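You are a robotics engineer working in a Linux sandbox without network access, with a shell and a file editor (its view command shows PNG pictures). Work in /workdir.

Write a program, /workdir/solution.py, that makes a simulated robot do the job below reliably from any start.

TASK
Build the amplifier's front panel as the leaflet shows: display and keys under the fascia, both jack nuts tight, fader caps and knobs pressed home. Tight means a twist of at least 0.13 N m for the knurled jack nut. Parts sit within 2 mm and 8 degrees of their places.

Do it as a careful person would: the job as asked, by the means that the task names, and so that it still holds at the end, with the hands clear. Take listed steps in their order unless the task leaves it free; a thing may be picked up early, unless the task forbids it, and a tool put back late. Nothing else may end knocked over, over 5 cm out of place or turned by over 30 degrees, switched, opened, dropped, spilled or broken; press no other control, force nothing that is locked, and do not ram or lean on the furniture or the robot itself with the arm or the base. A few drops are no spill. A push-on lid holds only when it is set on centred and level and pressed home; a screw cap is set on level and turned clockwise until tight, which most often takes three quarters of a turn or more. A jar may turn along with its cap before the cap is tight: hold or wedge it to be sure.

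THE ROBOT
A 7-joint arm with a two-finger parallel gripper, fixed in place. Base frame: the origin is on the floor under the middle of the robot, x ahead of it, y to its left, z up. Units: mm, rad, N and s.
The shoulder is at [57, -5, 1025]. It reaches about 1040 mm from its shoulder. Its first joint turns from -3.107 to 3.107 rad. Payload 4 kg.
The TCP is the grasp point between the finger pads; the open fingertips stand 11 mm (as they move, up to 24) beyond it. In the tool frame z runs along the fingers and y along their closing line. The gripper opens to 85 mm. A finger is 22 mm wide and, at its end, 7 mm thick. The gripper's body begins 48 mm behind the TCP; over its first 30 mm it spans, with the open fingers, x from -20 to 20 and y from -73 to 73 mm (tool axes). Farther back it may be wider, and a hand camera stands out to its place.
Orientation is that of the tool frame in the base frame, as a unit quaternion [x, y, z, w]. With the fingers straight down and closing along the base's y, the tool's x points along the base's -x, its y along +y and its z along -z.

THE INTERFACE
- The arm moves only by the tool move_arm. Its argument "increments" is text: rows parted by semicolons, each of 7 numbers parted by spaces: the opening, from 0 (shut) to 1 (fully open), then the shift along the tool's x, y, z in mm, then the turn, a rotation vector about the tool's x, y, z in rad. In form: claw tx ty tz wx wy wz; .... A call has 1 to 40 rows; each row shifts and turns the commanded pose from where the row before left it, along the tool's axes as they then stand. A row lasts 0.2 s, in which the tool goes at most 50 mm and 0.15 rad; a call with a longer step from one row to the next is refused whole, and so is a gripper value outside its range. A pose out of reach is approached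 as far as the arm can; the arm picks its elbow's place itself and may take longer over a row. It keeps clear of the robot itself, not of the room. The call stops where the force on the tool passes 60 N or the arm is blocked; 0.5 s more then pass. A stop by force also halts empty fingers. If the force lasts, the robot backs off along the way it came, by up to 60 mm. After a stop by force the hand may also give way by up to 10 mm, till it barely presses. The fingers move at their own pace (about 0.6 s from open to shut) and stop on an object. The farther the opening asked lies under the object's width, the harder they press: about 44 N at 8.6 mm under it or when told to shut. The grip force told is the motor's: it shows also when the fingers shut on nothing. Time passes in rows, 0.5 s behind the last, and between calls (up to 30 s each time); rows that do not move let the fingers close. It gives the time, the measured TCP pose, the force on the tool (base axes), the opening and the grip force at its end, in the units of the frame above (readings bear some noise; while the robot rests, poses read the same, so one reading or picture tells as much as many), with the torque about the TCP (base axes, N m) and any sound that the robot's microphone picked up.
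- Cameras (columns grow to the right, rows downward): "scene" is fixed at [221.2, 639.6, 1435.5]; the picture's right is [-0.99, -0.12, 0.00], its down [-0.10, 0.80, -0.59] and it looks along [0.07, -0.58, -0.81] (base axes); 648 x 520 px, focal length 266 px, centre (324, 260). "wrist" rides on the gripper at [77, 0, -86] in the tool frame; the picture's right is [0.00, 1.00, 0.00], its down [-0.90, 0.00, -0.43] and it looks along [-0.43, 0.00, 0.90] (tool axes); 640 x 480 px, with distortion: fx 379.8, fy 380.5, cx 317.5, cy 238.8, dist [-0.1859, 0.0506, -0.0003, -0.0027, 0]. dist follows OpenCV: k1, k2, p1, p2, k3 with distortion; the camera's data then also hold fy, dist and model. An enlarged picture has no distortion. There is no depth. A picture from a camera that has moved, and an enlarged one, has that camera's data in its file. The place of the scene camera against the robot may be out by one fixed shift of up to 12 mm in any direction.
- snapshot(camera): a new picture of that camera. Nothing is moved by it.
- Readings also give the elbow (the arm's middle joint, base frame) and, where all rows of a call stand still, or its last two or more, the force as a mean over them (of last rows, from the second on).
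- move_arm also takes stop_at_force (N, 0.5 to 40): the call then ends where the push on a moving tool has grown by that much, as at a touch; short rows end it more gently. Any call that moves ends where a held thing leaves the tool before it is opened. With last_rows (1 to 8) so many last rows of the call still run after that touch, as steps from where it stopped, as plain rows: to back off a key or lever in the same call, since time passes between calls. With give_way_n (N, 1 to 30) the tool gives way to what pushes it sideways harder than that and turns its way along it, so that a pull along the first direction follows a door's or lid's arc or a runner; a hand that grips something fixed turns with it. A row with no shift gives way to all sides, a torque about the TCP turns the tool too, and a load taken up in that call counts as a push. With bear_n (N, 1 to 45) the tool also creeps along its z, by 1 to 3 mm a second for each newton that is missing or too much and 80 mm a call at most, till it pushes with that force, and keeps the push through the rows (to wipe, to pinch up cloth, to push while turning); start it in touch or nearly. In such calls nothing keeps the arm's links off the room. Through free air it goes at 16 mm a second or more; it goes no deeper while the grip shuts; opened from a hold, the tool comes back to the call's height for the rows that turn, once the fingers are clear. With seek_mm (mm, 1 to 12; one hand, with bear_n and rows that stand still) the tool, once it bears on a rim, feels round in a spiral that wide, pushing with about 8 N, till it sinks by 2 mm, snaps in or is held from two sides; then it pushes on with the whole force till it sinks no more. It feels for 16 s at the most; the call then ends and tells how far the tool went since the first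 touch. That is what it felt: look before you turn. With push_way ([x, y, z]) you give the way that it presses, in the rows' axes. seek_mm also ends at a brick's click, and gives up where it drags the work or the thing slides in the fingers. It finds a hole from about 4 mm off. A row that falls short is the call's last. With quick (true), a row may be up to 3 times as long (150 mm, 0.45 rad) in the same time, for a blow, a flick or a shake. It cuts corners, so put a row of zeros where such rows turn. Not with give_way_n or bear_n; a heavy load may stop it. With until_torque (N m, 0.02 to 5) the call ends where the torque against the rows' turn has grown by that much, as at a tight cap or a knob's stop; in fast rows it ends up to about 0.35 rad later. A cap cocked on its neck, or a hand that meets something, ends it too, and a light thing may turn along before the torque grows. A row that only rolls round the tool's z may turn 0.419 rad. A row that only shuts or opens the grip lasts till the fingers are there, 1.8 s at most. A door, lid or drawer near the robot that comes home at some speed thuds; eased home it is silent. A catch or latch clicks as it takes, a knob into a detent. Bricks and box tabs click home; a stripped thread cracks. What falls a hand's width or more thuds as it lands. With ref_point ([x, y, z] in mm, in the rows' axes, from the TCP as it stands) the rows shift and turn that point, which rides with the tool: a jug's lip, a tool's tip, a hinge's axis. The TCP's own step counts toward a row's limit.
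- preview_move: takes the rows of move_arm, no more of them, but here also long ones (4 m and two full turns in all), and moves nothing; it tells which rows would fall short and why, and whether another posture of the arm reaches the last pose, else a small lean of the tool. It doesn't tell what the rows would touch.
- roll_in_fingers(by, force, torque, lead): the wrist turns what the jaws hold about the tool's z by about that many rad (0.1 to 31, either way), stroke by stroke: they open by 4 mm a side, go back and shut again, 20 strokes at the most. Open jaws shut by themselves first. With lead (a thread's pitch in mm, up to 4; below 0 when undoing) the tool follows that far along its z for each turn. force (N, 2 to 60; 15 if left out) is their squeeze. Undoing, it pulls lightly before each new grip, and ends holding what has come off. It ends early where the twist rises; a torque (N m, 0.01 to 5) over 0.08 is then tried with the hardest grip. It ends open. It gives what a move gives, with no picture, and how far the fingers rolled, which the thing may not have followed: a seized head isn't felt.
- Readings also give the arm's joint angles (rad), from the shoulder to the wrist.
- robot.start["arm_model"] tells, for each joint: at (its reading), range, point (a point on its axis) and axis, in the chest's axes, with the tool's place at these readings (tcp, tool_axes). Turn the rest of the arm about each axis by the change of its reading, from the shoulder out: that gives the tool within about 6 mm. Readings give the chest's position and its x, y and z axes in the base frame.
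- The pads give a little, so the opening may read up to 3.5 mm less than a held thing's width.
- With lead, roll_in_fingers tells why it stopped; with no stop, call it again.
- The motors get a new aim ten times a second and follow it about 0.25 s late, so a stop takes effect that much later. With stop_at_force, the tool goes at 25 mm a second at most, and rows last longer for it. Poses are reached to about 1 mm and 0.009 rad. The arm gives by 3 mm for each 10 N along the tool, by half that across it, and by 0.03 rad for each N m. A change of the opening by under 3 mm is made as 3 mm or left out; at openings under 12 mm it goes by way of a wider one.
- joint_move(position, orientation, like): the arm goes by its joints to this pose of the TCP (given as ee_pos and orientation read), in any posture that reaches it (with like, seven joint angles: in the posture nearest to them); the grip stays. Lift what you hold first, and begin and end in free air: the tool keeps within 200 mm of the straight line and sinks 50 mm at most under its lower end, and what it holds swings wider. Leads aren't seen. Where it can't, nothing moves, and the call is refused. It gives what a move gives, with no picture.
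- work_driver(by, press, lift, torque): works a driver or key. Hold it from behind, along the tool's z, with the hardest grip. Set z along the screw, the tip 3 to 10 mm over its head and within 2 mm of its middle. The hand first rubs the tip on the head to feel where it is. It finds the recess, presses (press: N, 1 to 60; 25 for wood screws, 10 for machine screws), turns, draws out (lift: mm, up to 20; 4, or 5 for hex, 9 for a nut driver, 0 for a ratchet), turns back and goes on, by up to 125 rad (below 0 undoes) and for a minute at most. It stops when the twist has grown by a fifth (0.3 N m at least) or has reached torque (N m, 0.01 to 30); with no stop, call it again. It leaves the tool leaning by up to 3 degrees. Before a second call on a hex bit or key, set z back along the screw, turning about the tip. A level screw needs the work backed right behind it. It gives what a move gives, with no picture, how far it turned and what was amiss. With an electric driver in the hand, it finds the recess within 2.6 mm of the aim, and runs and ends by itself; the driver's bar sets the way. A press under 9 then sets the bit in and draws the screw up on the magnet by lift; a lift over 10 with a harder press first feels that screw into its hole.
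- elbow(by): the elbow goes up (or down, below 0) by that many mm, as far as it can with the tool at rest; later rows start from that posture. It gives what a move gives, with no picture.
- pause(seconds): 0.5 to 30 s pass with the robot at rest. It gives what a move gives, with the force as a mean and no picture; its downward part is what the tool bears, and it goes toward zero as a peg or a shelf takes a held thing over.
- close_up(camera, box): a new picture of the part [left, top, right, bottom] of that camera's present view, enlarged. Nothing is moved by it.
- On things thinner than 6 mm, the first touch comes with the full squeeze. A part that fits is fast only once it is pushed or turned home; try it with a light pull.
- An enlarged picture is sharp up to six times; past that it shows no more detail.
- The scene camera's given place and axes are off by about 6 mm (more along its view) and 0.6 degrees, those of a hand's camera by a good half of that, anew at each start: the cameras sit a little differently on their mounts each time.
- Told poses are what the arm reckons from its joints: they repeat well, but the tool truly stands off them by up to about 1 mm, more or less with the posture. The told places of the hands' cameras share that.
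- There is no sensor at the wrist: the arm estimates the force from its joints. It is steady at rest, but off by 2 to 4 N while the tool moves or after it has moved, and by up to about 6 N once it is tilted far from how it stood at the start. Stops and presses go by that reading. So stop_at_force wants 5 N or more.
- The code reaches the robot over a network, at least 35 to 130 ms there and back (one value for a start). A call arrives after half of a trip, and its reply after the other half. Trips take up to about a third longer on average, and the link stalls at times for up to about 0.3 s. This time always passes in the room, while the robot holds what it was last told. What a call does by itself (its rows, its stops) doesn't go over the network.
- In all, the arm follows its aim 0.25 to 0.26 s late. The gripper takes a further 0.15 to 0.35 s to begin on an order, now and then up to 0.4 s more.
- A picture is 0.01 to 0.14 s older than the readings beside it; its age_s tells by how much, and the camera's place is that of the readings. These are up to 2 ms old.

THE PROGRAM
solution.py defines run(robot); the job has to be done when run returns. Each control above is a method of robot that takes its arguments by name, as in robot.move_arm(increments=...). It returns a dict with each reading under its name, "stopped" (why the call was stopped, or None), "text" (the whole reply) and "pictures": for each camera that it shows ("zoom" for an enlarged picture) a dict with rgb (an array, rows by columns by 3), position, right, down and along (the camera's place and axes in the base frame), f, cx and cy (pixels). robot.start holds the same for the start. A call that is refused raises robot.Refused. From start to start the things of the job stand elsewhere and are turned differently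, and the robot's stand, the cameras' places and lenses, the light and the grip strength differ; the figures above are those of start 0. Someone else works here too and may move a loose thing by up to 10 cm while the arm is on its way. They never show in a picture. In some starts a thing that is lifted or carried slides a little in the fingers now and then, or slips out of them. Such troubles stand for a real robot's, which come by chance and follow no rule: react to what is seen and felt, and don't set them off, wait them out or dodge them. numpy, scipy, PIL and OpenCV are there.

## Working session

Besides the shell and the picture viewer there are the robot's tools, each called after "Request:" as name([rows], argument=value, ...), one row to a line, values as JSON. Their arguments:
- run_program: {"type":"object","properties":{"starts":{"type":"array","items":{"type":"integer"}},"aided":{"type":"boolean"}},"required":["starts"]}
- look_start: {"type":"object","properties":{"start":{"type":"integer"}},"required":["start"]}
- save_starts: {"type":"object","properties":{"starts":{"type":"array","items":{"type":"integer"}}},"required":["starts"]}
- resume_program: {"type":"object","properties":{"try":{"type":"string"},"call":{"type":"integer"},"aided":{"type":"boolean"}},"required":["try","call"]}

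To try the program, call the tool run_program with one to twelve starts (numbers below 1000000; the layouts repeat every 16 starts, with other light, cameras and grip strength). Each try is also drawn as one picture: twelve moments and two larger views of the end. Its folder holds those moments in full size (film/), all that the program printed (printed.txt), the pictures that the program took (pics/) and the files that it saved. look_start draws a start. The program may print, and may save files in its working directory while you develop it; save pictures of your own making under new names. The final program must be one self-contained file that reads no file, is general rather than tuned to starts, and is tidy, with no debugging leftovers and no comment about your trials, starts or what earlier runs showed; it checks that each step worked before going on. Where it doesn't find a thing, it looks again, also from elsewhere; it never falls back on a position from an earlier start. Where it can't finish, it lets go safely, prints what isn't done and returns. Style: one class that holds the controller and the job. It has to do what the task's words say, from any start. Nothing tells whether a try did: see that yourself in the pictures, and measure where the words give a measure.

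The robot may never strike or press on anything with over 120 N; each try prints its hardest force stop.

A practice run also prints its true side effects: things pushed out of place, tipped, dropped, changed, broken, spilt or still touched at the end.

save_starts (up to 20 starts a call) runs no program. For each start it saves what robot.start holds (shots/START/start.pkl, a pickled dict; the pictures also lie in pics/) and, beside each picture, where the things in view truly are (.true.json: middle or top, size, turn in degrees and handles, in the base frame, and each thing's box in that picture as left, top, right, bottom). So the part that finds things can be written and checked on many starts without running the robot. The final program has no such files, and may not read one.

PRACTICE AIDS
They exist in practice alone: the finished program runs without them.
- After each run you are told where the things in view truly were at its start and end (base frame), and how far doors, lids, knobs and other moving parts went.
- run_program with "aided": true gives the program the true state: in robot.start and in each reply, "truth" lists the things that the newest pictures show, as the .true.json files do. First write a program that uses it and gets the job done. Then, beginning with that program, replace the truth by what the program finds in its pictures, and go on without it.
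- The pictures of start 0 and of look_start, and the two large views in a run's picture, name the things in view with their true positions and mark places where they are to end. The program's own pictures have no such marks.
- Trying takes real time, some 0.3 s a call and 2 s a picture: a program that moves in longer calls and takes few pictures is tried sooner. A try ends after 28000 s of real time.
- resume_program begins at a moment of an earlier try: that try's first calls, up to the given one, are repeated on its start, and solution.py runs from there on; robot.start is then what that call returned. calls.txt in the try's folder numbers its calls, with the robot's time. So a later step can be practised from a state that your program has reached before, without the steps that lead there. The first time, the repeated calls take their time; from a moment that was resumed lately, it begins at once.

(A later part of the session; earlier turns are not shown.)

```bash
cd /workdir; cat dev/p4_arm.py; cat dev/xh.py dev/xa.py dev/xd.py dev/xr.py dev/res.py dev/brief.py dev/show.py
```

```text
# ---------------------------------------------------------------- the arm

FULL_OPENING = 85.0
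UPPER_ARM, FOREARM, HAND = 420.8, 314.4, 309.5
NEAR_REACH, FAR_REACH = 272.0, 716.0
CLEAR_HEIGHT = 125.0
TAKE_GAP, RELEASE_GAP = 11, 5
NUT_OPENING, TIGHT_TWIST = 24, 0.16
DOWN = rigid(np.diag([-1.0, 1.0, -1.0]))


def pointing_down(yaw, pitch=0.0):
    """The tool's axes when its camera looks toward yaw; pitch swings the fingers toward the camera."""
    return turn(z=yaw) @ DOWN @ turn(y=pitch)


def increments(poses, claw):
    steps = [six_of(inverse(a) @ b) for a, b in zip(poses, poses[1:])]
    return "; ".join(" ".join(f"{value:.5f}" for value in (claw, *step)) for step in steps)


class PanelBuilder:
    """Controls the robot and does the job."""

    def __init__(self, robot):
        self.robot = robot
        self.reading = robot.start
        self.aim = self.tool
        self.claw = min(1.0, robot.start["width"] / FULL_OPENING)
        joints = robot.start["arm_model"]["point"]
        self.shoulder = np.array([*joints[0][:2], joints[1][2]]) + robot.start["chest position"]
        self.lens = view_of(robot.start["pictures"]["wrist"])
        self.mounts = [inverse(self.tool) @ self.lens.told]
        self.mount_error = np.eye(4)
        self.panel = self.fascia = self.display = self.load = None
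        self.covered = self.snapped = False
        self.unloaded = np.zeros(3)
        self.loose, self.mounted = [], []

    # ------------------------------------------------------------ moving

    @property
    def tool(self):
        return rigid(Rotation.from_quat(self.reading["orientation"]).as_matrix(), self.reading["ee_pos"])

    def wrist_of(self, pose):
        return pose[:3, 3] - HAND * pose[:3, 2] - self.shoulder

    def roll_of(self, pose):
        """About the last joint's angle at a pose: 0 with the camera on the side away from the robot."""
        outward = unit(self.wrist_of(pose) * [1, 1, 0])
        sideways = np.cross(UP, outward)
        ahead = np.cross(pose[:3, 2], sideways)
        return math.atan2(pose[:3, 0] @ sideways, pose[:3, 0] @ ahead)

    def overreach(self, pose):
        """How far (mm) the wrist would lie too far out, or below 0 too close in."""
        distance = np.linalg.norm(self.wrist_of(pose))
        return distance - np.clip(distance, NEAR_REACH, FAR_REACH)

    def leaned_into_reach(self, pose, pivot):
        axis = unit(np.cross(pivot - self.shoulder, UP))
        swing = shift(*pivot) @ turn(*(axis * 0.01 * np.sign(self.overreach(pose)))) @ shift(*-pivot)
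        for _ in range(70):
            if self.overreach(pose) == 0:
                break
            pose = swing @ pose
        return pose

    def posture(self, pose):
        """About the joint angles at a pose, with the elbow straight over the line from shoulder to wrist."""
        x, y, z = wrist = self.wrist_of(pose)
        distance = np.linalg.norm(wrist)
        elbow = math.acos((distance ** 2 - UPPER_ARM ** 2 - FOREARM ** 2) / (2 * UPPER_ARM * FOREARM))
        upper = math.atan2(math.hypot(x, y), z) - math.asin(FOREARM * math.sin(elbow) / distance)
        hand = math.atan2(pose[:2, 2] @ unit(wrist[:2]), pose[2, 2]) % (2 * PI)
        return [math.atan2(y, x), upper, 0.0, elbow, 0.0, hand - upper - elbow, self.roll_of(pose)]

    def strain(self, pose):
        """How awkward a pose is for the arm; infinite beyond its limits."""
        if self.overreach(pose) or lean(pose @ DOWN) > 1.2:
            return np.inf
        _, _, _, elbow, _, bend, roll = self.posture(pose)
        if abs(bend) > 1.95 or abs(roll) > 2.85:
            return np.inf
        return lean(pose @ DOWN) + 0.04 * roll ** 2 + max(0.0, 0.6 - elbow) + 2 * max(0.0, abs(bend) - 1.75)

    def take_posture(self, pose):
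        self.reading = self.robot.joint_move(position=pose[:3, 3].tolist(), like=self.posture(pose),
                                             orientation=Rotation.from_matrix(pose[:3, :3]).as_quat().tolist())
        self.aim = pose

    def yaw_between(self, start, end):
        """The turn about the upright from one pose to another, the way round that the last joint allows."""
        bearings = [math.atan2(*self.wrist_of(pose)[1::-1]) for pose in (start, end)]
        return self.roll_of(end) - self.roll_of(start) + wrap(bearings[1] - bearings[0])

    def path(self, start, end, stride=30.0, swing=0.12):
        """Poses on the line from start to end."""
        yaw = self.yaw_between(start, end)
        tilt = six_of(end @ inverse(turn(z=yaw) @ start))[3:]
        way = end[:3, 3] - start[:3, 3]
        count = max(1, math.ceil(max(np.linalg.norm(way) / stride, np.linalg.norm(tilt + yaw * UP) / swing)))
        return [rigid((turn(*tilt * t) @ turn(z=yaw * t) @ start)[:3, :3], start[:3, 3] + way * t)
                for t in np.arange(1, count + 1) / count]

    def follow(self, poses, **options):
        """Run the arm's aim through the poses; true if nothing stopped it."""
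        for first in range(0, len(poses), 40):
            rows = [self.aim] + poses[first:first + 40]
            self.reading = self.robot.move_arm(increments=increments(rows, self.claw), **options)
            self.snapped |= "snap" in self.reading["text"]
            self.aim = self.tool if self.reading["stopped"] else rows[-1]
            if self.reading["stopped"]:
                return False
        return True

    def move(self, *stations, stride=30.0, swing=0.12, **options):
        """Move through free air, and take the arm's lag into the aim; true if the arm got there."""
        poses = [self.aim]
        for station in stations:
            poses += self.path(poses[-1], station, stride, swing)
        through = self.follow(poses[1:], **options)
        lag = six_of(inverse(self.aim) @ self.tool)
        astray = np.linalg.norm(lag[:3]) > 4 or np.linalg.norm(lag[3:]) > 0.04
        note("  astray", lag * S, self.reading["joint angles"]) if astray else None  #D
        self.aim = self.aim @ motion(lag * (1 if astray else 0.7))
        return through and not astray

    def settle(self, pose, stride=10.0):
        """Move to a pose and correct what the arm misses it by."""
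        for _ in range(4):
            self.move(pose, stride=stride)
            if np.linalg.norm((self.tool - pose)[:3, 3] * [1, 1, 0.4]) < 0.45:
                break

    def travel(self, goal):
        """Go to a pose by way of a height that is clear of everything on the bench."""
        level = max(self.aim[2, 3], goal[2, 3], self.panel[2, 3] + CLEAR_HEIGHT)
        stations = [shift(z=level - pose[2, 3]) @ pose for pose in (self.aim, goal)] + [goal]
        return self.move(*[self.leaned_into_reach(pose, pose[:3, 3]) for pose in stations])

    def set_opening(self, opening):
        self.claw = float(np.clip(opening / FULL_OPENING, 0, 1))
        self.follow([self.aim])

    # ------------------------------------------------------------ looking

    @property
    def mount(self):
        """The hand camera's pose on the tool, as the robot tells it."""
        return self.mounts[0] @ motion(np.mean([six_of(inverse(self.mounts[0]) @ m) for m in self.mounts], 0))

    def look(self, point=None, width=None, opening=0.0):
        """A picture of the hand camera: all of it, or so many mm round a point."""
        if point is None:
            picture = self.robot.snapshot(camera="wrist")["pictures"]["wrist"]
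        else:
            seen = carry(inverse(self.tool @ self.mount @ self.mount_error), point)
            size = np.array(self.lens.rgb.shape[1::-1])
            half = size / 2 * min(1.0, self.lens.focal[0] * width / seen[2] / size[0])
            middle = np.clip(pixels(self.lens, seen), half, size - half)
            box = [int(value) for value in (*(middle - half), *(middle + half))]
            picture = self.robot.close_up(camera="wrist", box=box)["pictures"]["zoom"]
        view = view_of(picture)
        self.mounts.append(inverse(self.tool) @ view.told)
        view.opening = max(opening, self.reading["width"])
        view.tool = view.told @ inverse(self.mount)
        view.camera = view.told @ self.mount_error
        view.hand = moved(finger_hulls(view.opening, 0.0 if opening else 2.0), view.tool)
        return view

    def viewpoint(self, target, distance, yaw=-PI / 2, pitch=0.0, roll=0.0, rise=0.18):
        """A tool pose that shows a point, so far above the picture's middle; yaw is in the panel frame."""
        pose = rigid(self.panel[:3, :3]) @ pointing_down(yaw, pitch) @ turn(x=roll)
        pose[:3, 3] = target - carry(pose @ self.mount, unit(np.array([0, -rise, 1])) * distance)
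        return self.leaned_into_reach(pose, target)

    def find_panel(self):
        """Find the control board, first roughly and then by its edges."""
        views = [view_of(self.robot.start["pictures"]["scene"])]
        for x, distance in ((0, 400), (0, 460), (-120, 420), (120, 420), (0, 360)):
            self.panel = rough_panel(views)
            self.take_posture(self.viewpoint(carry(self.panel, (x, -60, 0)), distance, pitch=0.15))
            views.append(self.look())
            found = board_in(views[-1], board_in(views[-1], self.panel, 54).pose, 12)
            note("panel", round(found.support, 2), six_of(inverse(self.panel) @ found.pose) * S)  #D
            if found.support > 0.62:
                self.panel = found.pose
                return
        raise RuntimeError("the control board was not found")

    def calibrate(self):
        """Measure how the hand camera truly sits, and the panel frame, from views of the control board."""
        views, boards = [], []
        for distance in (190, 230):
            for yaw, pitch, roll in ((-PI, 0, 0), (-PI / 2, 0, 0.35), (-PI / 2, -0.4, 0), (-PI / 2, 0.3, 0),
                                     (-PI / 2, 0, -0.35), (0, 0, 0), (-PI / 2, 0, 0)):
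                self.move(self.viewpoint(carry(self.panel, (0, 0, 30)), distance, yaw, pitch, roll))
                view = self.look()
                board = board_in(view, self.panel, 18)
                note("cal %.2f" % board.support, end=" ")  #D
                if board.support > 0.68:
                    views.append(view)
                    boards.append(board)
            if len(views) >= 5:
                self.panel, self.mount_error = hand_eye(views, boards, self.panel)
                note(six_of(self.panel) * [1, 1, 1, 1e3, 1e3, 57.3], six_of(self.mount_error) * S)  #D
                return
        raise RuntimeError("the control board could not be measured")


import pickle,base64,zlib,time
np.set_printoptions(precision=2, suppress=True, linewidth=200)
S=np.array([1,1,1,1e3,1e3,1e3])
KINDS={k.name:k for k in SMALL_KINDS+(DISPLAY,)}
LOG=[]; CALLS=[0]; PICS=[0]
def note(*a,**k):
    with open('notes.txt','a') as f: print(*a,file=f,**k)
def keep(tag,view,**k):
    d={a:b for a,b in vars(view).items() if a not in('rgb','cache')}
    with open('log.pkl','ab') as f: pickle.dump(dict(tag=tag,view=d,**k),f)
    LOG.append(0)
class Counted:
    def __init__(s,robot): s.r=robot; s.start=robot.start; s.Refused=robot.Refused; s.truth=None
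    def __getattr__(s,name):
        def call(**k):
            CALLS[0]+=1; r=getattr(s.r,name)(**k)
            odd=[l for l in r['text'].split('\n') if l.startswith('heard') and l!='heard: snap']
            if r['stopped'] and 'until_torque' not in k or odd: note('  ** call',CALLS[0],name,r['stopped'],*odd,'w',r.get('width'),r.get('ee_pos'))
            if r.get('truth') and r.get('pictures'):
                with open('truth.pkl','ab') as f: pickle.dump((CALLS[0],r['truth']),f)
            return r
        return call
class Dev(PanelBuilder):
    skip=0; last=99
    def look(self,*a,**k):
        v=PanelBuilder.look(self,*a,**k); v.call=CALLS[0]; PICS[0]+=1; v.n=PICS[0]; open('npics','w').write(str(v.n)); return v
    def show(self,pose): return six_of(inverse(self.panel)@pose)*[1,1,1,57.3,57.3,57.3]
    def stock(self): return ' '.join('%s-%s%s(%.0f,%.0f)%.2f'%(t.colour[:3],t.kind.name[:3],'~'*(lean(t.pose)>.3),*carry(inverse(self.panel),middle_of(t))[:2],t.merit) for t in self.loose)
    def tell(self,p):
        if p is None: return note('  no plan')
        T=[q@p.grasp.tool for q in (p.start,p.goal)]; g=p.grasp.tool
        note("  plan %.2f"%p.cost,p.grasp.width,"lean %.2f %.2f"%tuple(lean(t@DOWN) for t in T),"roll %.2f %.2f"%tuple(self.roll_of(t) for t in T),"tip",carry(g,tip_reach(p.grasp.width)*UP),'to',self.show(p.goal)[:3])
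    def prepare(self): self.find_panel(); self.calibrate(); self.survey()
    def checkpoint(self,left):
        n=len(self.steps())-len(left)
        if n>self.last: raise RuntimeError('END')
        note('==',n,left[0][0],'call',CALLS[0],'log',len(LOG),'t',self.reading['clock'],'cpu %.0f'%time.process_time())
        d={k:v for k,v in vars(self).items() if k not in('robot','reading','lens','loose','mounted','mounts')}
        d.update(skip=n,calls=CALLS[0],mounts=[self.mount]*30,lens={**vars(self.lens),'rgb':None,'cache':{}},loose=[{**vars(t),'kind':t.kind.name} for t in self.loose],mounted=[(k.name,p) for k,p in self.mounted])
        pickle.dump(d,open('state%d.pkl'%n,'wb'))
def revive(d):
    b=Dev.__new__(Dev); vars(b).update(d); CALLS[0]=d['calls']
    b.lens=Record(**d['lens']); b.lens.rgb=np.zeros((480,640,3),np.float32)
    b.loose=[Record(**{**t,'kind':KINDS[t['kind']]}) for t in d['loose']]; b.mounted=[(KINDS[k],p) for k,p in d['mounted']]
    return b
def resumed(robot,state):
    b=revive(pickle.loads(zlib.decompress(base64.b64decode(state)))); b.robot=Counted(robot); b.reading=robot.start
    return b
def run(robot):
    Dev(Counted(robot)).build()
def run(robot):
    b=Dev(Counted(robot)); b.last=0; b.build()
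STATE=b'eJzVlwlQE1cYx0ESgsVp1SqVQzyKrccUD9R60L6VVEEj0CKU1ipxk2zYlE123c0GQUGEGkFX67G0qMWrU6uj4tRjxra2G62tqPTAA89WBEGLSGm19rBAX7JZtA6JMcNMx8cMk7zve9/+/t/33rd5ebJiqpePY+Twgzk/1GDkuSATa6SyItVaksYijSxhNqA0jWbxXDc1jWlJE2OmWa2ZX8NzcocnzylMOtFlDa/yWcwrfTX8Ej6JH6zyVclUMiuPyzm5zpxFYfZFXfTj+KJC0e7H+UbzCQkJ09rgcPxT+Zh5TZEy79aeVeotDVfBP0sP1uwMqAfqyqOTPgk+Dfa3/tiypcKKlPXyn5Z/rhaMXGIq3Dn6mrDp5q6z0wedAgPWChUlr85GFmy1hWsPXwT7Tq4sPVcTJ4RF7y2LP9Mo6OUFV1fWLkV83I5mwEMMTqYl0Ew+FjSLs1wAg5MsocNoHpfhCrtUvKsk1A9+6VGk7CO6JrQ/IMo+/FYijoCBRpI1mdUYTZMdxRCTBaPkNUb+VtjS9guIvKCo7pMWD0anfbDsCpoMXqte3FJ38EfhAB5W1Q+PF0bPCR7RCv16JT5XrMpOBFO3z/2u9kINCChZ94cyLVkoLD6+Y2tBotC723ncHq+M2Ts84u9ensmXU6gJI9xyDizbuWJCcx2o2n455oTqGpAifJszdXeR2oo45wXJT7LLvz+K3p5DuOBoBt17W6gSbIlnnP56lNEa0P8F1DL/UlVrQaFnoAqdgaEIeE7ckZYH7Q5v090EG4587FusOi9IMX76ur5P2+QspFScB5KfZB+1zRLySjTmPqUtVs9IZQSJ6vgETqElLRiN6fhCTsGYUIqCH4u4ANZkt8PPrs/BtxX20SisW2sfxyQZNjE8k2GgeJWCk2tRgmB41e+cv+NoMPxsfrC77Pi/sAW7XR4Mps7LadpW2yjIynxXUdaLQs+7d+tiFTOQ+cuVQfYDEVAZS0U9jQjxM0bdwTckg5Ktp2TDT1eC8PGXFk7s+bpwKngHRcJ1LQXmkI9rG8E42xd75m5MsXmSHXyat38YTCxmYnhHs6XTNTDDMjNJdJTHe5KRd3MPjTkfBZ46ndijFKJWpw37a7P1olj4cgoJnLZ6yJ9Q8qaF7//CpMQD24Jbs5ghmOCoQBiJ2Dba0ibG6IWS3JSCDXBdMYsSxTB1DnvuKs82hL8WNWI0PGPJnAxHTTpYJ06uJ2H5OmDvIu6B7o4nHMwUn1CeiTgjYSYzjblZ5nA/xyCOrXPeKC6TwbNj7mCRXFw0OPvokAmrTxwVtE0zY16+vh2go1JGDN0eJZSdU1sSw/Xtx0jsbFpUi2OwDCwnJ0iSwezbzl4UWYYBauMC3ka1Gf1NrJmHuCRBsjRUq6FRhuE5GWX396bXVBfcPvzD+ByXvWZHa3RMxh7GRUEesSnKM3GSgJxdOH8GVgml4bsXf5Lrohl5/9t3QQdvX6WvL2+FDpwcVtxghu+/KvOEec3lvVmYIZzluurh0af7a1GKxzNhWgiYKx7PcpcR3wpNxMC/roBsrHnM8ayGdsXvzclJ/3VYNjJfnBckP8m+21CZZb6+0H1G+nqWETwPX4oviwVn6vNvXt7WTxSDL8cz8RXu4RdN3DeoPrgeBISmFE+JuNa+k+7CrbOyqwVxzgPJT7LnV1+6NYWe16nwlem5QUO/POQ5fE3q7yfxnVdBaF/2eDNxvR1OOF2bf6IpB3HOC5KfZD85edyHcf569/Ae7kUJ/safftfGEnc8h2+crDirfuqkMGlb0q4ee5vaM4892/cj4cJCJEacBw1OP8ke24NoCbehnQu/ZdLI30ICPYfv9k+Yri6iCcyMC0vNyz7TntlnlP327lctQpzzQqDTT7IrwwbG4INSOxW+oez53N0Vb3gO76qFvXPF58760gKXLWz/sbSQmXlhts6Ebwxu2UyN+NVz+PVrk0Z89mYt2Dz/4EXrgp/b4dqoQUtDqXxkkzgvSH6SPSPKsvolI9Kpmb+ReuSD9chhqXWaSRPWP8NEauyt08/+w8q7OhwYEDqmJ1Posg4bk96L4A4rO7UODZb3Q95KMjrrYLP3/nQaw0xeSkilbo/+FN7EXEr4pnTsE/sndaqEG7PkQfrnWp3VCLSQBGu8Vw9/xkBY7Jc7r/TE1ZyIHBnKudQTF3E8eGrwqy54vdNTl362yqYddV9JZBqCxbxU8NWLrZcim4tcKkhpmq3pfWh8pyq4mv65vFIYzmKcwnEBwHSOG0CUO34pTofh85JsDz7vv9/HuuTX20f9OI/4rTynyMCyxF9BXrMmP4z1Afs9P/F6Fe0hK97gNaPP9MeA8eXHgLH7Y8CofhijC4ZHZcTYyH8B0Kbgsw=='

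def run(robot):
    b=resumed(robot,STATE); R=b.robot
    def rd(tag,r): b.reading=r; note(tag,r['clock'],r['torque'],r['force'],r['width'],[l for l in r['text'].split('\n') if 'mean' in l])
    b.put_on(NUT,'brass',shift(*JACK_PLACES[0],NUT.seat))
    axis=carry(b.tool@b.load.held,4*UP)[:2]; b.release(); st=b.stroke_over(axis)
    b.travel(shift(z=22)@st[0]); b.set_opening(24); b.move(shift(z=4)@st[0],stride=5)
    note('call',CALLS[0])
    def rest(tag):
        for k in range(3): rd(tag+' pause.5',R.pause(seconds=0.5))
        for k in range(2): rd(tag+' pause2',R.pause(seconds=2))
        for k in range(3): b.follow([b.aim]); rd(tag+' row',b.reading)
    rest('open'); b.set_opening(0); rest('shut')
    for p in st[1:9]: b.follow([shift(z=3)@p]); rd('step',b.reading)
    rest('turned')
    for p in st[9:15]: b.follow([shift(z=3)@p]*5); rd('step+still',b.reading)
    b.set_opening(24); rest('open')
    for p in st[8:14][::-1]: b.follow([shift(z=3)@p]); rd('openstep',b.reading)
    note(b.reading['text'])
import sys,glob,pickle,zlib,base64,os
r,n=sys.argv[1],int(sys.argv[2]); last=int(sys.argv[3]) if len(sys.argv)>3 else 99
raw=open(f'/workdir/runs/{r}/state{n}.pkl','rb').read()
open('/workdir/dev/xr.py','w').write(f"STATE={base64.b64encode(zlib.compress(raw))!r}\ndef run(robot):\n    b=resumed(robot,STATE); b.last={last}; b.build()\n")
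os.system('sh /workdir/dev/mk.sh xr'); print('resume',r,'call',pickle.loads(raw)['calls'])
import sys,glob,re
for d in sorted(glob.glob(f'/workdir/runs/{sys.argv[1]}*')):
    print('####',d.split('/')[-1]); line=''
    for l in open(d+'/notes.txt'):
        w=l.split()
        if not w: continue
        if w[0]=='==': print(line); line=' '.join(w[1:3])+' c'+w[w.index('call')+1]+':'
        elif w[0] in('take','held','display','seated'): line+=' '+w[0][0]+w[1][1:]
        elif w[0]=='check': line+=' chk%s/%.1f'%(w[1][1:],float(re.findall(r'-?[\d.]+',l.split('[')[1])[2]))
        elif w[0]=='panel' and float(w[1])<.7: line+=' PANEL'+w[1][1:]
        elif w[0]=='plan' and float(w[1])>1: line+=' plan'+w[1]
        elif w[0]=='grip': line+=' g'+w[1]
        elif w[0]=='push': e=l.split('|')[-1].split(); line+=' p'+e[-2].split(',')[-1]+'/'+e[-1].split(',')[-1]
        elif 'twist' in w: line+=' %d'%round(float(w[-1])*100)
        elif w[0] in('**','SLID','astray','no','!!'): line+=' ['+l.strip()[:110]+']'
        elif w[0]=='stock': line+=' SURVEY'
    print(line)
exec(open('/workdir/dev/lib.py').read())
import sys
r=sys.argv[1]; L=logof(r)
if len(sys.argv)==2: print(' '.join('%d:%s@%d'%(i,l['tag'],l['view']['call']) for i,l in enumerate(L))); sys.exit()
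ims=[]
for i in sys.argv[2:]:
    if ':' in i: r,i=i.split(':'); L=logof(r)
    l=L[int(i)]; v=viewof(r,l); it=[]
    if 'pose' in l: it.append((KINDS[l['kind']].shape,l['pose']))
    for k,sh in (('board',BOARD),('fascia',FASCIA),('covered',COVERED_BOARD)):
        if k in l: it.append((sh,l[k]))
    im=draw(v,it); cv2.putText(im,i+' '+l['tag'],(5,18),0,.6,(255,255,0),2)
    ims.append(cv2.resize(im,(640,480)))
save('/tmp/a.png',tile(ims,min(3,len(ims))))
```

```bash
cd /workdir; sed -n 1,290p dev/p5_job.py
```

```text
    # ------------------------------------------------------------ finding the parts

    def covers(self):
        """The hulls of the big things on the bench."""
        hulls = moved(prism(oblong(0, 0, 340, 108), 0, 40).hulls + prism(oblong(-243, -218, 94, 40), 0, 11).hulls, self.panel)
        if self.fascia is not None:
            hulls += moved(prism(oblong(0, 0, 326, 94), 0, 8).hulls + FASCIA.hulls, self.fascia)
        return hulls + self.mounted_hulls(self.panel)

    def mounted_hulls(self, panel):
        return [hull for kind, seat in self.mounted for hull in moved(kind.shape.hulls, panel @ seat)]

    def take_stock(self, view, thorough=False):
        """Bring the list of loose parts up to date with a wide view."""
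        plan = plan_of(view, self.panel, self.covers())
        seen = things_in(view, plan, thorough)
        self.loose = seen + [thing for thing in self.loose if not appearance(thing.kind, thing.pose, plan).whole
                             and not any(overlap(thing, other) for other in seen)]
        return plan

    def survey(self, effort=0):
        """Look over the whole bench; each effort looks from elsewhere."""
        self.claw = 1.0
        views = []
        for x, y in ((0, -60), (260, -20), (260, -225), (0, -245), (-260, -225), (-260, -20)):
            self.travel(self.viewpoint(carry(self.panel, (x, y, 0)), 300 - 15 * effort,
                                       -PI / 2 + 0.25 * (0, 0, 1, -1)[effort], (0.15, 0.3)[effort % 2]))
            views.append(self.look())
            keep("survey", views[-1])  #D
        if not self.covered:
            found = fascia_in(views, rough_fascia(views, self.panel))
            note("fascia %.2f" % found.support, self.show(found.pose))  #D
            self.fascia = found.pose if found.support > 0.5 else None
        if not self.mounted:
            self.display = rough_display(views, self.panel)
        for view in views:
            self.take_stock(view, effort > 0)
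        note("stock", self.stock())  #D

    def inspect(self, guess):
        """Look closely at a guessed part and at its neighbours; gives the parts that are truly there."""
        point = middle_of(guess)
        self.claw = 1.0
        self.travel(self.viewpoint(point, 215, rise=0.0))
        view = self.look()
        keep("wide", view)  #D
        plan = self.take_stock(view)
        guesses = [guess] + [thing for thing in self.loose if np.linalg.norm(middle_of(thing) - point) < 50]
        things = []
        for index, guess in enumerate(guesses):
            if not any(overlap(guess, thing) for thing in things):
                self.loose = [thing for thing in self.loose if not overlap(guess, thing)]
                view = self.look(middle_of(guess), 75)
                thing = identify(guess, view, plan)
                keep("close", view, **(dict(kind=thing.kind.name, pose=thing.pose) if thing else {}))  #D
                if thing and not any(overlap(thing, other) for other in things):
                    things.append(thing)
        self.loose += things
        return things

    def find_small(self, kind, colour):
        """Inspect the likeliest places for a part, until it is found."""
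        tried = []
        for _ in range(5):
            guesses = [thing for thing in self.loose if not any(overlap(thing, other) for other in tried)
                       and thing.colour == colour]
            if not guesses:
                break
            tried.append(max(guesses, key=lambda thing: thing.merit + (thing.kind is kind)))
            for thing in self.inspect(tried[-1]):
                if thing.kind is kind and thing.colour == colour:
                    return thing
        return None

    def find_display(self):
        middle = carry(self.display, DISPLAY.middle * UP)
        self.claw = 1.0
        views = []
        for pitch, roll in ((-0.1, 0.35), (-0.1, -0.35), (0.65, 0)):
            self.travel(self.viewpoint(middle, 230, pitch=pitch, roll=roll))
            views.append(self.look(middle, 140))
        found = display_in(views, self.display)
        note("display %.2f" % found.support, self.show(found.pose))  #D
        for view in views: keep("display", view, kind="display", pose=found.pose, guess=self.display)  #D
        if found.support < 0.45:
            return None
        thing = Record(kind=DISPLAY, colour="black", pose=found.pose)
        self.loose = [other for other in self.loose if not overlap(thing, other)]
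        return thing

    def find(self, kind, colour):
        for effort in range(4):
            if effort:
                self.survey(effort)
            thing = self.find_display() if kind is DISPLAY else self.find_small(kind, colour)
            if thing:
                return thing
        raise RuntimeError(f"no {colour} {kind.name} was found")

    def panel_in(self, view, blockers=()):
        """The panel frame as a view shows it; measured there, the errors of arm and camera cancel."""
        found = fit(COVERED_BOARD if self.covered else BOARD, self.panel, [view], (1.5, 1.5, 1, 0.003, 0.003, 0.003),
                    (3, 2, 1.5, 1, 0.7), self.mounted_hulls(self.panel) + list(blockers))
        note("  panel %.2f" % found.support, found.count, six_of(inverse(self.panel) @ found.pose) * S)  #D
        keep("panel", view, **{"covered" if self.covered else "board": found.pose})  #D
        return found.pose if found.support > 0.5 else self.panel

    # ------------------------------------------------------------ taking and setting down

    def room(self, apart=None, fascia=True):
        bodies = [(thing.kind.shape, thing.pose) for thing in self.loose if apart is None or not overlap(thing, apart)]
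        bodies += [(kind.shape, self.panel @ seat) for kind, seat in self.mounted]
        return height_map(self.panel, bodies + ([(FASCIA, self.fascia)] if fascia and self.fascia is not None else []))

    def awkwardness(self, room, tool, openings):
        """The cost of a pose of the hand; infinite if it is out of reach or touches something."""
        strain = self.strain(tool) if abs(tool[2, 1]) < 0.4 else np.inf
        return strain if strain == np.inf else strain + 2 * abs(tool[2, 1]) + crowding(room, tool, openings)

    def cheapest(self, room, poses, grasp, gap):
        """The least cost of a grasp at any of a thing's poses, and that pose."""
        costs = [self.awkwardness(room, pose @ grasp.tool, (grasp.width, grasp.width + gap)) for pose in poses]
        return min(costs), poses[int(np.argmin(costs))]

    def plan(self, room, starts, goals, grasps):
        """The best grasp that takes a thing from one of the starts to one of the goals, if any."""
        grasps = list(grasps)
        fingers = np.array([grasp.tool[:3, 2] for grasp in grasps]).reshape(-1, 3)
        first, last = [np.arccos((-fingers @ np.array(poses)[:, 2, :3].T).max(1).clip(-1, 1)) for poses in (starts, goals)]
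        bounds = first + 2 * last + [grasp.cost for grasp in grasps]
        best = Record(cost=np.inf)
        for index in np.argsort(bounds):
            if bounds[index] > min(best.cost, 5):
                break
            grasp = grasps[index]
            taking, start = self.cheapest(room, starts, grasp, TAKE_GAP)
            if taking < np.inf:
                leaving, goal = self.cheapest(room, goals, grasp, RELEASE_GAP)
                if grasp.cost + taking + 2 * leaving < best.cost:
                    best = Record(cost=grasp.cost + taking + 2 * leaving, grasp=grasp, start=start, goal=goal)
        return best if best.cost < np.inf else None

    @property
    def holding(self):
        return self.load is not None and self.reading["width"] > 0.6 * self.load.width

    def grip(self, tool, grasp):
        """Go down to a pose and shut the fingers; true if they hold something of the right width."""
        self.settle(shift(z=22) @ tool)
        if not self.move(tool, stride=4, stop_at_force=10):
            return False
        self.set_opening(0)
        drift = six_of(inverse(tool) @ self.tool) * [1, 0, 1, 0, 1, 0]
        note("  grip", self.reading["width"], drift * S, self.reading["force"])  #D
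        if abs(self.reading["width"] - grasp.width) > 2.5:
            self.set_opening(grasp.width + TAKE_GAP)
            return False
        self.load = Record(width=grasp.width, held=inverse(grasp.tool @ motion(drift)))
        return True

    def take(self, thing, plan):
        """Take a part, if it still lies where it was seen."""
        grasp = plan.grasp
        self.claw = min(1.0, (grasp.width + TAKE_GAP) / FULL_OPENING)
        self.travel(shift(z=32) @ plan.start @ grasp.tool)
        view = self.look(middle_of(thing), 2 * max(thing.kind.size) + 20)
        found = refit(thing, view, 1.0)
        change = found.pose @ inverse(thing.pose)
        note("  take %.2f" % found.support, carry(change, middle_of(thing)) - middle_of(thing))  #D
        keep("take", view, kind=thing.kind.name, pose=found.pose)  #D
        if found.support < 0.4 or not self.grip(change @ plan.start @ grasp.tool, grasp):
            return False
        self.loose = [other for other in self.loose if not overlap(thing, other)]
        self.load.kind, self.load.colour = thing.kind, thing.colour
        self.move(shift(z=25) @ self.aim, stride=12)
        return self.holding

    def bring(self, goal):
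        """Carry the held part to a pose and see how it sits in the hand; true if it is still there."""
        kind = self.load.kind
        tool = goal @ inverse(self.load.held)
        if np.linalg.norm((tool - self.aim)[:2, 3]) < 10:
            self.move(tool)
        else:
            self.travel(tool)
        if self.holding:
            middle = carry(self.tool @ self.load.held, kind.middle * UP)
            held = held_in(self.look(middle, max(kind.size) + 38, self.reading["width"]), kind, self.load.held)
            self.load.held = self.load.held if held is None else held
        return self.holding

    def push(self, line, limit, floor):
        """Lower the tool toward a pose, giving way sideways, until a snap, a force or a height over the pose."""
        trace = []  #D
        while True:
            force = np.array(self.reading["force"]) - self.unloaded
            miss = (line - self.tool)[:3, 3]
            trace.append("%.1f,%.1f,%.1f F%.0f,%.0f,%.0f" % (*-miss @ self.panel[:3, :3], *force @ self.panel[:3, :3]) + "!" * self.snapped)  #D
            if self.snapped or force[2] > limit or -miss[2] < floor or (line - self.aim)[2, 3] > limit + 10:
                break
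            if force[2] < 5:
                step = shift(*0.6 * miss[:2], -2)
            else:
                step = shift(*(force - force.clip(-2, 2))[:2] / 3, -min(4, 1.5 + (limit - force[2]) / 2))
            if not self.follow(self.path(self.aim, step @ self.aim, 2)):
                break
        note("  push", " | ".join(trace))  #D
        return (self.tool - line)[2, 3]

    def ease(self):
        """Take the push off what the hand rests on."""
        self.follow(self.path(self.aim, self.tool, 8))

    def release(self):
        self.ease()
        self.set_opening(self.reading["width"] + RELEASE_GAP)
        self.load = None
        self.move(shift(z=32) @ self.aim, stride=10)

    def hover(self, pose):
        """Come to rest at a pose, ready to push from there."""
        self.settle(pose)
        self.unloaded = np.array(self.reading["force"])
        self.snapped = False

    def set_down(self, goal):
        """Put the held part on the bench, at a pose."""
        load = self.load
        if self.bring(shift(z=25) @ goal):
            self.hover(shift(z=3) @ goal @ inverse(load.held))
            self.push(goal @ inverse(load.held), 4, -1.5)
            self.release()
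            self.remember(load.kind, load.colour, goal)

    def remember(self, kind, colour, pose):
        if kind is DISPLAY:
            self.display = shift(*carry(pose, kind.middle * UP) - kind.middle * UP) @ turn(z=heading(pose))
        else:
            self.loose.append(Record(kind=kind, colour=colour, pose=pose, merit=1.0))

    def bench_poses(self, room, kind, rest):
        """Poses in which a part may be put down on the job board."""
        ways = [resting(kind, rest)]
        if rest[0] % PI:
            ways = [way for way in alike(kind, ways[0]) if abs(way[2, 0] * way[2, 1]) < 0.01]
        return [self.panel @ shift(*spot) @ turn(z=yaw) @ way
                for spot in free_spots(room, 6) for yaw in np.arange(0, 2 * PI, PI / 6) for way in ways]

    def turn_over(self, thing, goals):
        """Lay a part down again: so that it can then be brought to a goal or, failing that, on its side."""
        kind, room, grasps = thing.kind, self.room(thing), list(grasps_of(thing.kind))
        fitting = [grasp for grasp in grasps if self.cheapest(room, goals, grasp, RELEASE_GAP)[0] < 1.5]
        upright = [(0.74, 0, 0), (-0.74, 0, 0)] if kind is DISPLAY else [UPRIGHT]
        choices = [[pose for pose in self.bench_poses(room, kind, rest) if self.plan(room, [pose], goals, fitting)]
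                   for rest in upright]
        for poses in (choices, [self.bench_poses(room, kind, rest) for rest in kind.rests if rest != ON_HEAD]):
            plans = [self.plan(room, alike(kind, thing.pose), alike_poses, grasps) for alike_poses in poses if alike_poses]
            if any(plans):
                plan = min(filter(None, plans), key=lambda plan: plan.cost)
                self.tell(plan)  #D
                if self.take(thing, plan):
                    self.set_down(plan.goal)
                return
        raise RuntimeError(f"the {kind.name} lies where the hand cannot take it")

    def put_away(self):
        """Put whatever the hand still holds on the bench."""
        if self.holding:
            room, load = self.room(), self.load
            goals = [goal for rest in [UPRIGHT] + load.kind.rests for goal in self.bench_poses(room, load.kind, rest)]
            self.set_down(min(goals, key=lambda goal: self.awkwardness(
                room, goal @ inverse(load.held), (load.width, load.width + RELEASE_GAP))))
        self.load = None

    # ------------------------------------------------------------ putting the parts on

    def insert(self, goal):
        """Lower the held part on to its peg, feeling round for it; gives the tool's pose with the part home."""
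        kind = self.load.kind
        top = kind.peg - kind.seat
        ring = [(1.2 * math.cos(angle), 1.2 * math.sin(angle)) for angle in np.arange(6) * PI / 3]
        for offsets in ([(0, 0)], [(0, 0)] + ring, np.multiply(ring, 1.9)):
            if not self.bring(shift(z=top + 16) @ goal):
                return None
            tool = goal @ inverse(self.load.held)
            view = self.look(carry(goal, top * UP), 220, self.reading["width"])
            panel = self.panel_in(view, moved(kind.shape.hulls, view.tool @ self.load.held))
            for offset in offsets:
                line = shift(*offset) @ panel @ inverse(self.panel) @ tool
```

```bash
cd /workdir; sed -n 290,530p dev/p5_job.py; cat dev/lib.py
```

```text
                line = shift(*offset) @ panel @ inverse(self.panel) @ tool
                self.hover(shift(z=top + 2.5) @ line)
                if not self.holding:
                    return None
                sunk = top - self.push(line, 20 if kind is DISPLAY else 9, top - 3.5)
                rubs = self.reading["force"][2] - self.unloaded[2] > 4
                if sunk > (1.4 if kind is NUT else 2.2) and (rubs or kind is not DISPLAY):
                    return line
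                self.ease()
        return None

    def press_home(self, kind, seat):
        """Press on a part with the shut fingertips; true once it is home."""
        top = self.panel @ seat @ shift(z=kind.size[2])
        room = self.room()
        poses = [self.leaned_into_reach(top @ pointing_down(yaw) @ shift(z=-tip_reach(0)), top[:3, 3])
                 for yaw in np.arange(0, 2 * PI, PI / 4)]
        line = min(poses, key=lambda pose: self.awkwardness(room, shift(z=3) @ pose, (0,)))
        self.set_opening(0)
        self.travel(shift(z=16) @ line)
        self.hover(shift(z=9) @ line)
        height = self.push(line, 50, -2)
        self.ease()
        self.move(shift(z=30) @ self.aim)
        return self.snapped or abs(height) < 0.7

    def height_over(self, kind, seat):
        """How high over its seat a part is seen, or None if it is not at its place."""
        self.claw = 1.0
        point = carry(self.panel @ seat, kind.middle * UP)
        self.travel(self.viewpoint(point, 190, pitch=-0.15, rise=0.0))
        view = self.look(point, 130)
        pose = self.panel_in(view, moved(kind.shape.hulls, self.panel @ seat)) @ seat
        rough = search(kind.shape, [pose], np.outer(np.arange(-1, 7, 0.4), UP), [view], 0.5).pose
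        found = fit(kind.shape, rough, [view], (0.3, 0.3, 1, 0.01, 0.01, 0.02), (1, 0.7, 0.5), self.mounted_hulls(self.panel))
        note("  check %.2f" % found.support, six_of(inverse(pose) @ found.pose) * S)  #D
        keep("check", view, kind=kind.name, pose=found.pose)  #D
        return (found.pose - pose)[2, 3] if found.support > 0.3 else None

    def put_on(self, kind, colour, seat):
        """Fetch a part and set it on its peg; gives the tool's pose with the part home."""
        short = shift(z=3.5 if kind is DISPLAY else 0)
        goals = alike(kind, self.panel @ seat @ short)
        for _ in range(8):
            thing = self.find(kind, colour)
            plan = self.plan(self.room(thing), alike(kind, thing.pose), goals, grasps_of(kind))
            self.tell(plan)  #D
            if plan is None:
                self.turn_over(thing, goals)
            elif self.take(thing, plan):
                line = self.insert(plan.goal @ inverse(short))
                if line is not None:
                    return line
            self.put_away()
        raise RuntimeError(f"the {kind.name} would not go on")

    def install(self, kind, colour, place):
        """Put on a part that snaps home."""
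        seat = shift(*place, kind.seat)
        line = self.put_on(kind, colour, seat)
        if self.load.width < 40:
            self.push(line, 18 if kind is VOLUME else 30, -1.5)
        self.release()
        if not (self.snapped or self.press_home(kind, seat) or self.press_home(kind, seat)):
            raise RuntimeError(f"the {kind.name} did not snap home")
        self.height_over(kind, seat)
        self.mounted.append((kind, seat))

    # ------------------------------------------------------------ the nuts

    def stroke_over(self, axis):
        """The longest clockwise swing of the hand round a nut that arm and room allow."""
        room, best = self.room(), Record(merit=0.0)
        for pitch in span(0.3, 0.03):
            poses = [shift(*axis, self.panel[2, 3] + NUT.seat + 7) @ pointing_down(yaw, pitch) @ shift(z=3.5 - tip_reach(18))
                     for yaw in np.arange(2 * PI, -PI, -0.12)]
            costs = np.array([self.awkwardness(room, pose, (18, 18 + RELEASE_GAP)) for pose in poses])
            for count in range(6, 21):
                for first in range(len(poses) - count):
                    merit = count / (1 + costs[first:first + count].mean() + 4 * abs(pitch))
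                    if merit > best.merit:
                        best = Record(merit=merit, poses=poses[first:first + count])
        if not best.merit:
            raise RuntimeError("the hand has no room to turn the nut")
        note("  stroke", len(best.poses), "lean %.2f" % lean(best.poses[0] @ DOWN), "roll %.2f %.2f" % (self.roll_of(best.poses[0]), self.roll_of(best.poses[-1])))  #D
        return best.poses

    def turn_nut(self, poses, stepwise):
        """Grip the nut, turn it through the poses and let go; gives the twist that it bore at the end."""
        self.move(poses[0], stride=5, swing=0.14)
        self.set_opening(0)
        if self.reading["width"] < 14:
            return None
        slack = self.reading["torque"][2]
        for part in [[pose] for pose in poses[1:]] if stepwise else [poses[1:]]:
            self.follow(part)
            torque = self.reading["torque"][2]
            note(" %.2f" % (torque - slack), end="")  #D
            if torque - slack > TIGHT_TWIST + 0.06:
                break
        note(" w", self.reading["width"], self.reading["finger_force"], self.reading["force"], end="")  #D
        self.set_opening(NUT_OPENING)
        note("  twist %.2f" % (torque - self.reading["torque"][2]))  #D
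        return torque - self.reading["torque"][2]

    def tighten(self, axis):
        """Screw down the nut that rests on a jack; true once it has twice borne the twist asked for."""
        stroke = self.stroke_over(axis)
        self.set_opening(18 + TAKE_GAP)
        self.travel(shift(z=22) @ stroke[0])
        self.set_opening(NUT_OPENING)
        twists = [0.0]
        for turns in np.arange(0, 12, (len(stroke) - 1) * 0.12 / (2 * PI)):
            rise = max(0.0, 4 - turns)
            poses = [shift(z=rise) @ stroke[0]] + [shift(z=rise - 1.5 * (turns < 1.3)) @ pose for pose in stroke[1:]]
            twists.append(self.turn_nut(poses, max(twists[-2:]) > 0.08))
            if twists[-1] is None or min(twists[-1], max(twists[-4:-1])) > TIGHT_TWIST:
                break
        self.set_opening(NUT_OPENING)
        self.move(shift(z=35) @ self.aim, stride=10)
        return (twists[-1] or 0) > TIGHT_TWIST

    def install_nut(self, place):
        seat = shift(*place, NUT.seat)
        line = self.put_on(NUT, "brass", seat)
        axis = carry(self.tool @ self.load.held, 4 * UP)[:2]
        self.release()
        if not self.tighten(axis):
            raise RuntimeError("the nut did not come tight")
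        self.height_over(NUT, seat)
        self.mounted.append((NUT, seat))

    # ------------------------------------------------------------ the fascia

    def fascia_near(self, pose, view, slack):
        found = fit(FASCIA, pose, [view], slack, (5, 4, 3, 2, 1.5, 1, 0.7), frame=view.tool)
        note("  fascia %.2f" % found.support, found.count, six_of(inverse(pose) @ found.pose) * S)  #D
        keep("fascia", view, fascia=found.pose)  #D
        return found.pose if found.support > 0.55 else None

    def carry_fascia(self, *poses):
        """Move the held fascia through poses and see how it sits in the hand; true if it is still there."""
        self.move(*[pose @ inverse(self.load.held) for pose in poses], stride=15, swing=0.08)
        if self.holding:
            view = self.look(opening=self.reading["width"])
            pose = self.fascia_near(view.tool @ self.load.held, view, (3, 1, 3, 0.02, 0.04, 0.02))
            self.load.held = self.load.held if pose is None else inverse(view.tool) @ pose
        return self.holding

    def lay_fascia(self):
        """One try at taking the fascia by a handle and lowering it over the controls."""
        plan = self.plan(self.room(fascia=False), [self.fascia], [self.panel @ FASCIA_SEAT], fascia_grasps())
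        self.tell(plan)  #D
        if plan is None:
            raise RuntimeError("the fascia lies where the hand cannot take it")
        tool = plan.grasp.tool
        self.claw = (8 + 2 * TAKE_GAP) / FULL_OPENING
        self.travel(shift(z=45) @ plan.goal @ tool)
        seat = self.panel_in(self.look()) @ FASCIA_SEAT
        self.travel(shift(z=50) @ self.fascia @ tool)
        start = self.fascia_near(self.fascia, self.look(), (2, 2, 1, 0.003, 0.003, 0.005))
        if start is None or not self.grip(start @ tool, plan.grasp):
            return
        level = seat[2, 3] + 45
        lifted = shift(z=level - start[2, 3]) @ start
        yaw = self.yaw_between(lifted @ tool, seat @ tool)
        turned = [shift(*lifted[:3, 3]) @ turn(z=heading(lifted) + yaw * share) for share in np.linspace(0, 1, 13)]
        if not (self.carry_fascia(lifted) and self.carry_fascia(*turned, shift(z=45) @ seat)):
            return
        for _ in range(4):
            if not self.carry_fascia(shift(z=27) @ seat):
                return
            line = seat @ inverse(self.load.held)
            self.hover(shift(z=23) @ line)
            if self.push(line, 7, -2) < 2:
                break
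            self.ease()
        self.release()

    def fascia_seated(self):
        self.claw = 1.0
        views = []
        for x, pitch in ((-90, -0.15), (90, 0.45)):
            self.travel(self.viewpoint(carry(self.panel, (x, 0, RAIL_TOP)), 190, pitch=pitch))
            views.append(self.look())
        seat = self.panel @ FASCIA_SEAT
        found = fit(FASCIA, seat, views, (2, 2, 4, 0.05, 0.03, 0.01), (5, 4, 3, 2, 1.5, 1, 0.7), self.mounted_hulls(self.panel))
        note("  seated %.2f" % found.support, six_of(inverse(seat) @ found.pose) * S)  #D
        for view in views: keep("seated", view, fascia=found.pose)  #D
        corners = np.c_[oblong(0, 0, 320, 88), np.zeros(4)]
        return found.support > 0.6 and np.abs(carry(found.pose, corners) - carry(seat, corners)).max() < 2.5

    def install_fascia(self):
        for effort in range(4):
            if effort:
                self.survey(effort)
            if self.fascia is not None:
                self.lay_fascia()
                self.load = None
                if self.fascia_seated():
                    self.fascia, self.covered = self.panel @ FASCIA_SEAT, True
                    return
        raise RuntimeError("the fascia would not go on")

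    # ------------------------------------------------------------ the job

    def steps(self):
        """The steps of the leaflet, in order."""
        step = functools.partial
        return ([("display", step(self.install, DISPLAY, "black", DISPLAY_PLACE))]
                + [(f"{colour} key", step(self.install, KEY, colour, place)) for colour, place in KEY_PLACES.items()]
                + [("fascia", self.install_fascia)]
                + [(f"nut {n}", step(self.install_nut, place)) for n, place in enumerate(JACK_PLACES, 1)]
                + [(f"fader cap {n}", step(self.install, FADER, "black", place)) for n, place in enumerate(FADER_PLACES, 1)]
                + [(f"{colour} tone knob", step(self.install, TONE, colour, place)) for colour, place in TONE_PLACES.items()]
                + [("volume knob", step(self.install, VOLUME, "silver", VOLUME_PLACE))])

    def withdraw(self):
        if self.panel is not None:
            self.put_away()
            self.travel(self.viewpoint(carry(self.panel, (0, -20, 0)), 330))

    def build(self):
        left = self.steps()
        try:
            if self.panel is None:  #D
                self.prepare()  #D
            left = left[self.skip:]  #D
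            #F self.find_panel()
            #F self.calibrate()
            #F self.survey()
            while left:
                self.checkpoint(left)  #D
                left[0][1]()
                del left[0]
        except (RuntimeError, self.robot.Refused) as trouble:
            print(f"Stopped: {trouble}. Not done: {', '.join(name for name, _ in left)}.")
        else:
            print("The front panel is built.")
        self.withdraw()
import pickle,json,time,glob,os
exec(compile(''.join(open(_f).read() for _f in sorted(glob.glob('/workdir/dev/p[0-9]*_*.py'))+['/workdir/dev/xh.py']),'all','exec'))
def keep(*a,**k): pass
def note(*a,**k): print(*a,**k)
np.set_printoptions(precision=2, suppress=True, linewidth=200)
def fat(d):
    v=Record(**d); v.rgb=v.rgb.astype(np.float32); v.cache={}
    if v.hand and 'opening' not in d: v.hand=moved(finger_hulls(85,2),v.tool)
    return v
def load(s):
    D=pickle.load(open(f'/workdir/dev/sv/{s}.pkl','rb'))
    D['cal']=[fat(v) for v in D['cal']]; D['views']=[fat(v) for v in D['views']]; D['leaf']=fat(D['leaf']); return D
def draw(v,items,sc=1):
    im=cv2.resize(v.rgb.astype(np.uint8),None,fx=sc,fy=sc,interpolation=cv2.INTER_CUBIC)
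    for shape,pose in items:
        e=visible_edges(shape,pose,v)
        for p in project(v,carry(pose,e[:,:3])):
            cv2.circle(im,(int(round((p[0]+.5)*sc*16-8)),int(round((p[1]+.5)*sc*16-8))),14,(255,0,255),-1,cv2.LINE_AA,4)
    return im
def save(f,im): cv2.imwrite(f,np.ascontiguousarray(im[...,::-1]).astype(np.uint8))
def tile(ims,cols,size=None):
    ims=[cv2.resize(np.asarray(i,np.uint8),size,interpolation=cv2.INTER_AREA) if size else np.asarray(i,np.uint8) for i in ims]
    ims+=[np.zeros_like(ims[0])]*(-len(ims)%cols)
    return np.vstack([np.hstack(ims[i:i+cols]) for i in range(0,len(ims),cols)])
S=np.array([1,1,1,1e3,1e3,1e3])

def fit_dims(make,theta,views,poses,prior=1.0,slack=(1,1,1,.004,.004,.02),reaches=(1.5,1,.7,.5,.5),blockers=None,verbose=True):
    """poses: one per view, each free within slack"""
    theta=np.array(theta,float); th0=theta.copy(); slack=np.array(slack,float)+1e-9; X=np.zeros((len(views),6))
    for reach in reaches:
        sh=make(theta); M=[]
        for i,(v,P,x) in enumerate(zip(views,poses,X)):
            Q=P@motion(x*slack)
            ok=facing(sh.edges,carry(inverse(Q),v.camera[:3,3]))
            pts=carry(Q,sh.edges[:,:3])
            ok&=inside(v,project(v,pts),4)&~hidden(pts,v.camera[:3,3],moved(sh.hulls,Q)+v.hand+(blockers[i] if blockers else []))
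            M.append((ok,match_edges(sh.edges[ok],Q,v,reach)))
        J=[]
        for j in range(len(theta)):
            for d in (1e-3,-1e-3):
                e=make(theta+d*np.eye(len(theta))[j]).edges
                if len(e)==len(sh.edges): break
            J.append((e[:,:3]-sh.edges[:,:3])/d)
        J=np.array(J); n=len(theta)
        def res(z):
            pts=sh.edges[:,:3]+np.tensordot(z[:n]-theta,J,1); out=[]
            for v,P,x,(ok,m) in zip(views,poses,z[n:].reshape(-1,6),M):
                out.append(((project(v,carry(P@motion(x*slack),pts[ok]))-m.target)*m.across).sum(1)/m.scale*np.sqrt(m.weight)/(.3*reach))
            o=np.concatenate(out); o=np.sign(o)*np.sqrt(np.log1p(o*o))
            return np.concatenate([o,(z[:n]-th0)/prior,z[n:]])
        r=least_squares(res,np.r_[theta,X.ravel()],max_nfev=15)
        theta,X=r.x[:n],r.x[n:].reshape(-1,6)
    if verbose: print(theta,'median miss',np.median(abs(r.fun))*.3*reach)
    return theta,[P@motion(x*slack) for P,x in zip(poses,X)]

def rundir(r): return glob.glob(f'/workdir/runs/{r}' if '_' in r else f'/workdir/runs/{r}_*')[0]
def stream(f):
    out=[]
    with open(f,'rb') as h:
        while True:
            try: out.append(pickle.load(h))
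            except EOFError: return out
def logof(r):
    L=stream(rundir(r)+'/log.pkl')
    for i,l in enumerate(L): l['view'].setdefault('n',i+1)
    return L
def viewof(r,l):
    F=sorted(glob.glob(rundir(r)+'/pics/*.png'),key=lambda f:int(os.path.basename(f).split('_')[0]))
    f=F[l['view']['n']-1-int(open(rundir(r)+'/npics').read())]
    return Record(**l['view'],rgb=cv2.imread(f)[...,::-1].astype(np.float32),cache={})
def stateof(r,n): return revive(pickle.load(open(rundir(r)+'/state%d.pkl'%n,'rb')))
def truthat(r,call):
    T=stream(rundir(r)+'/truth.pkl'); return [t for c,ts in T if c==call for t in ts]
def pack(r,l):
    v=viewof(r,l); return {**l,'png':cv2.imencode('.png',v.rgb.astype(np.uint8))[1],'truth':truthat(r,l['view']['call']),'run':r}
def unpack(l): return Record(**l['view'],rgb=cv2.imdecode(l['png'],1).astype(np.float32),cache={})
def dataset(tag): return [l for f in sorted(glob.glob(f'/workdir/dev/ds/{tag}_*.pkl')) for l in pickle.load(open(f,'rb'))]
```

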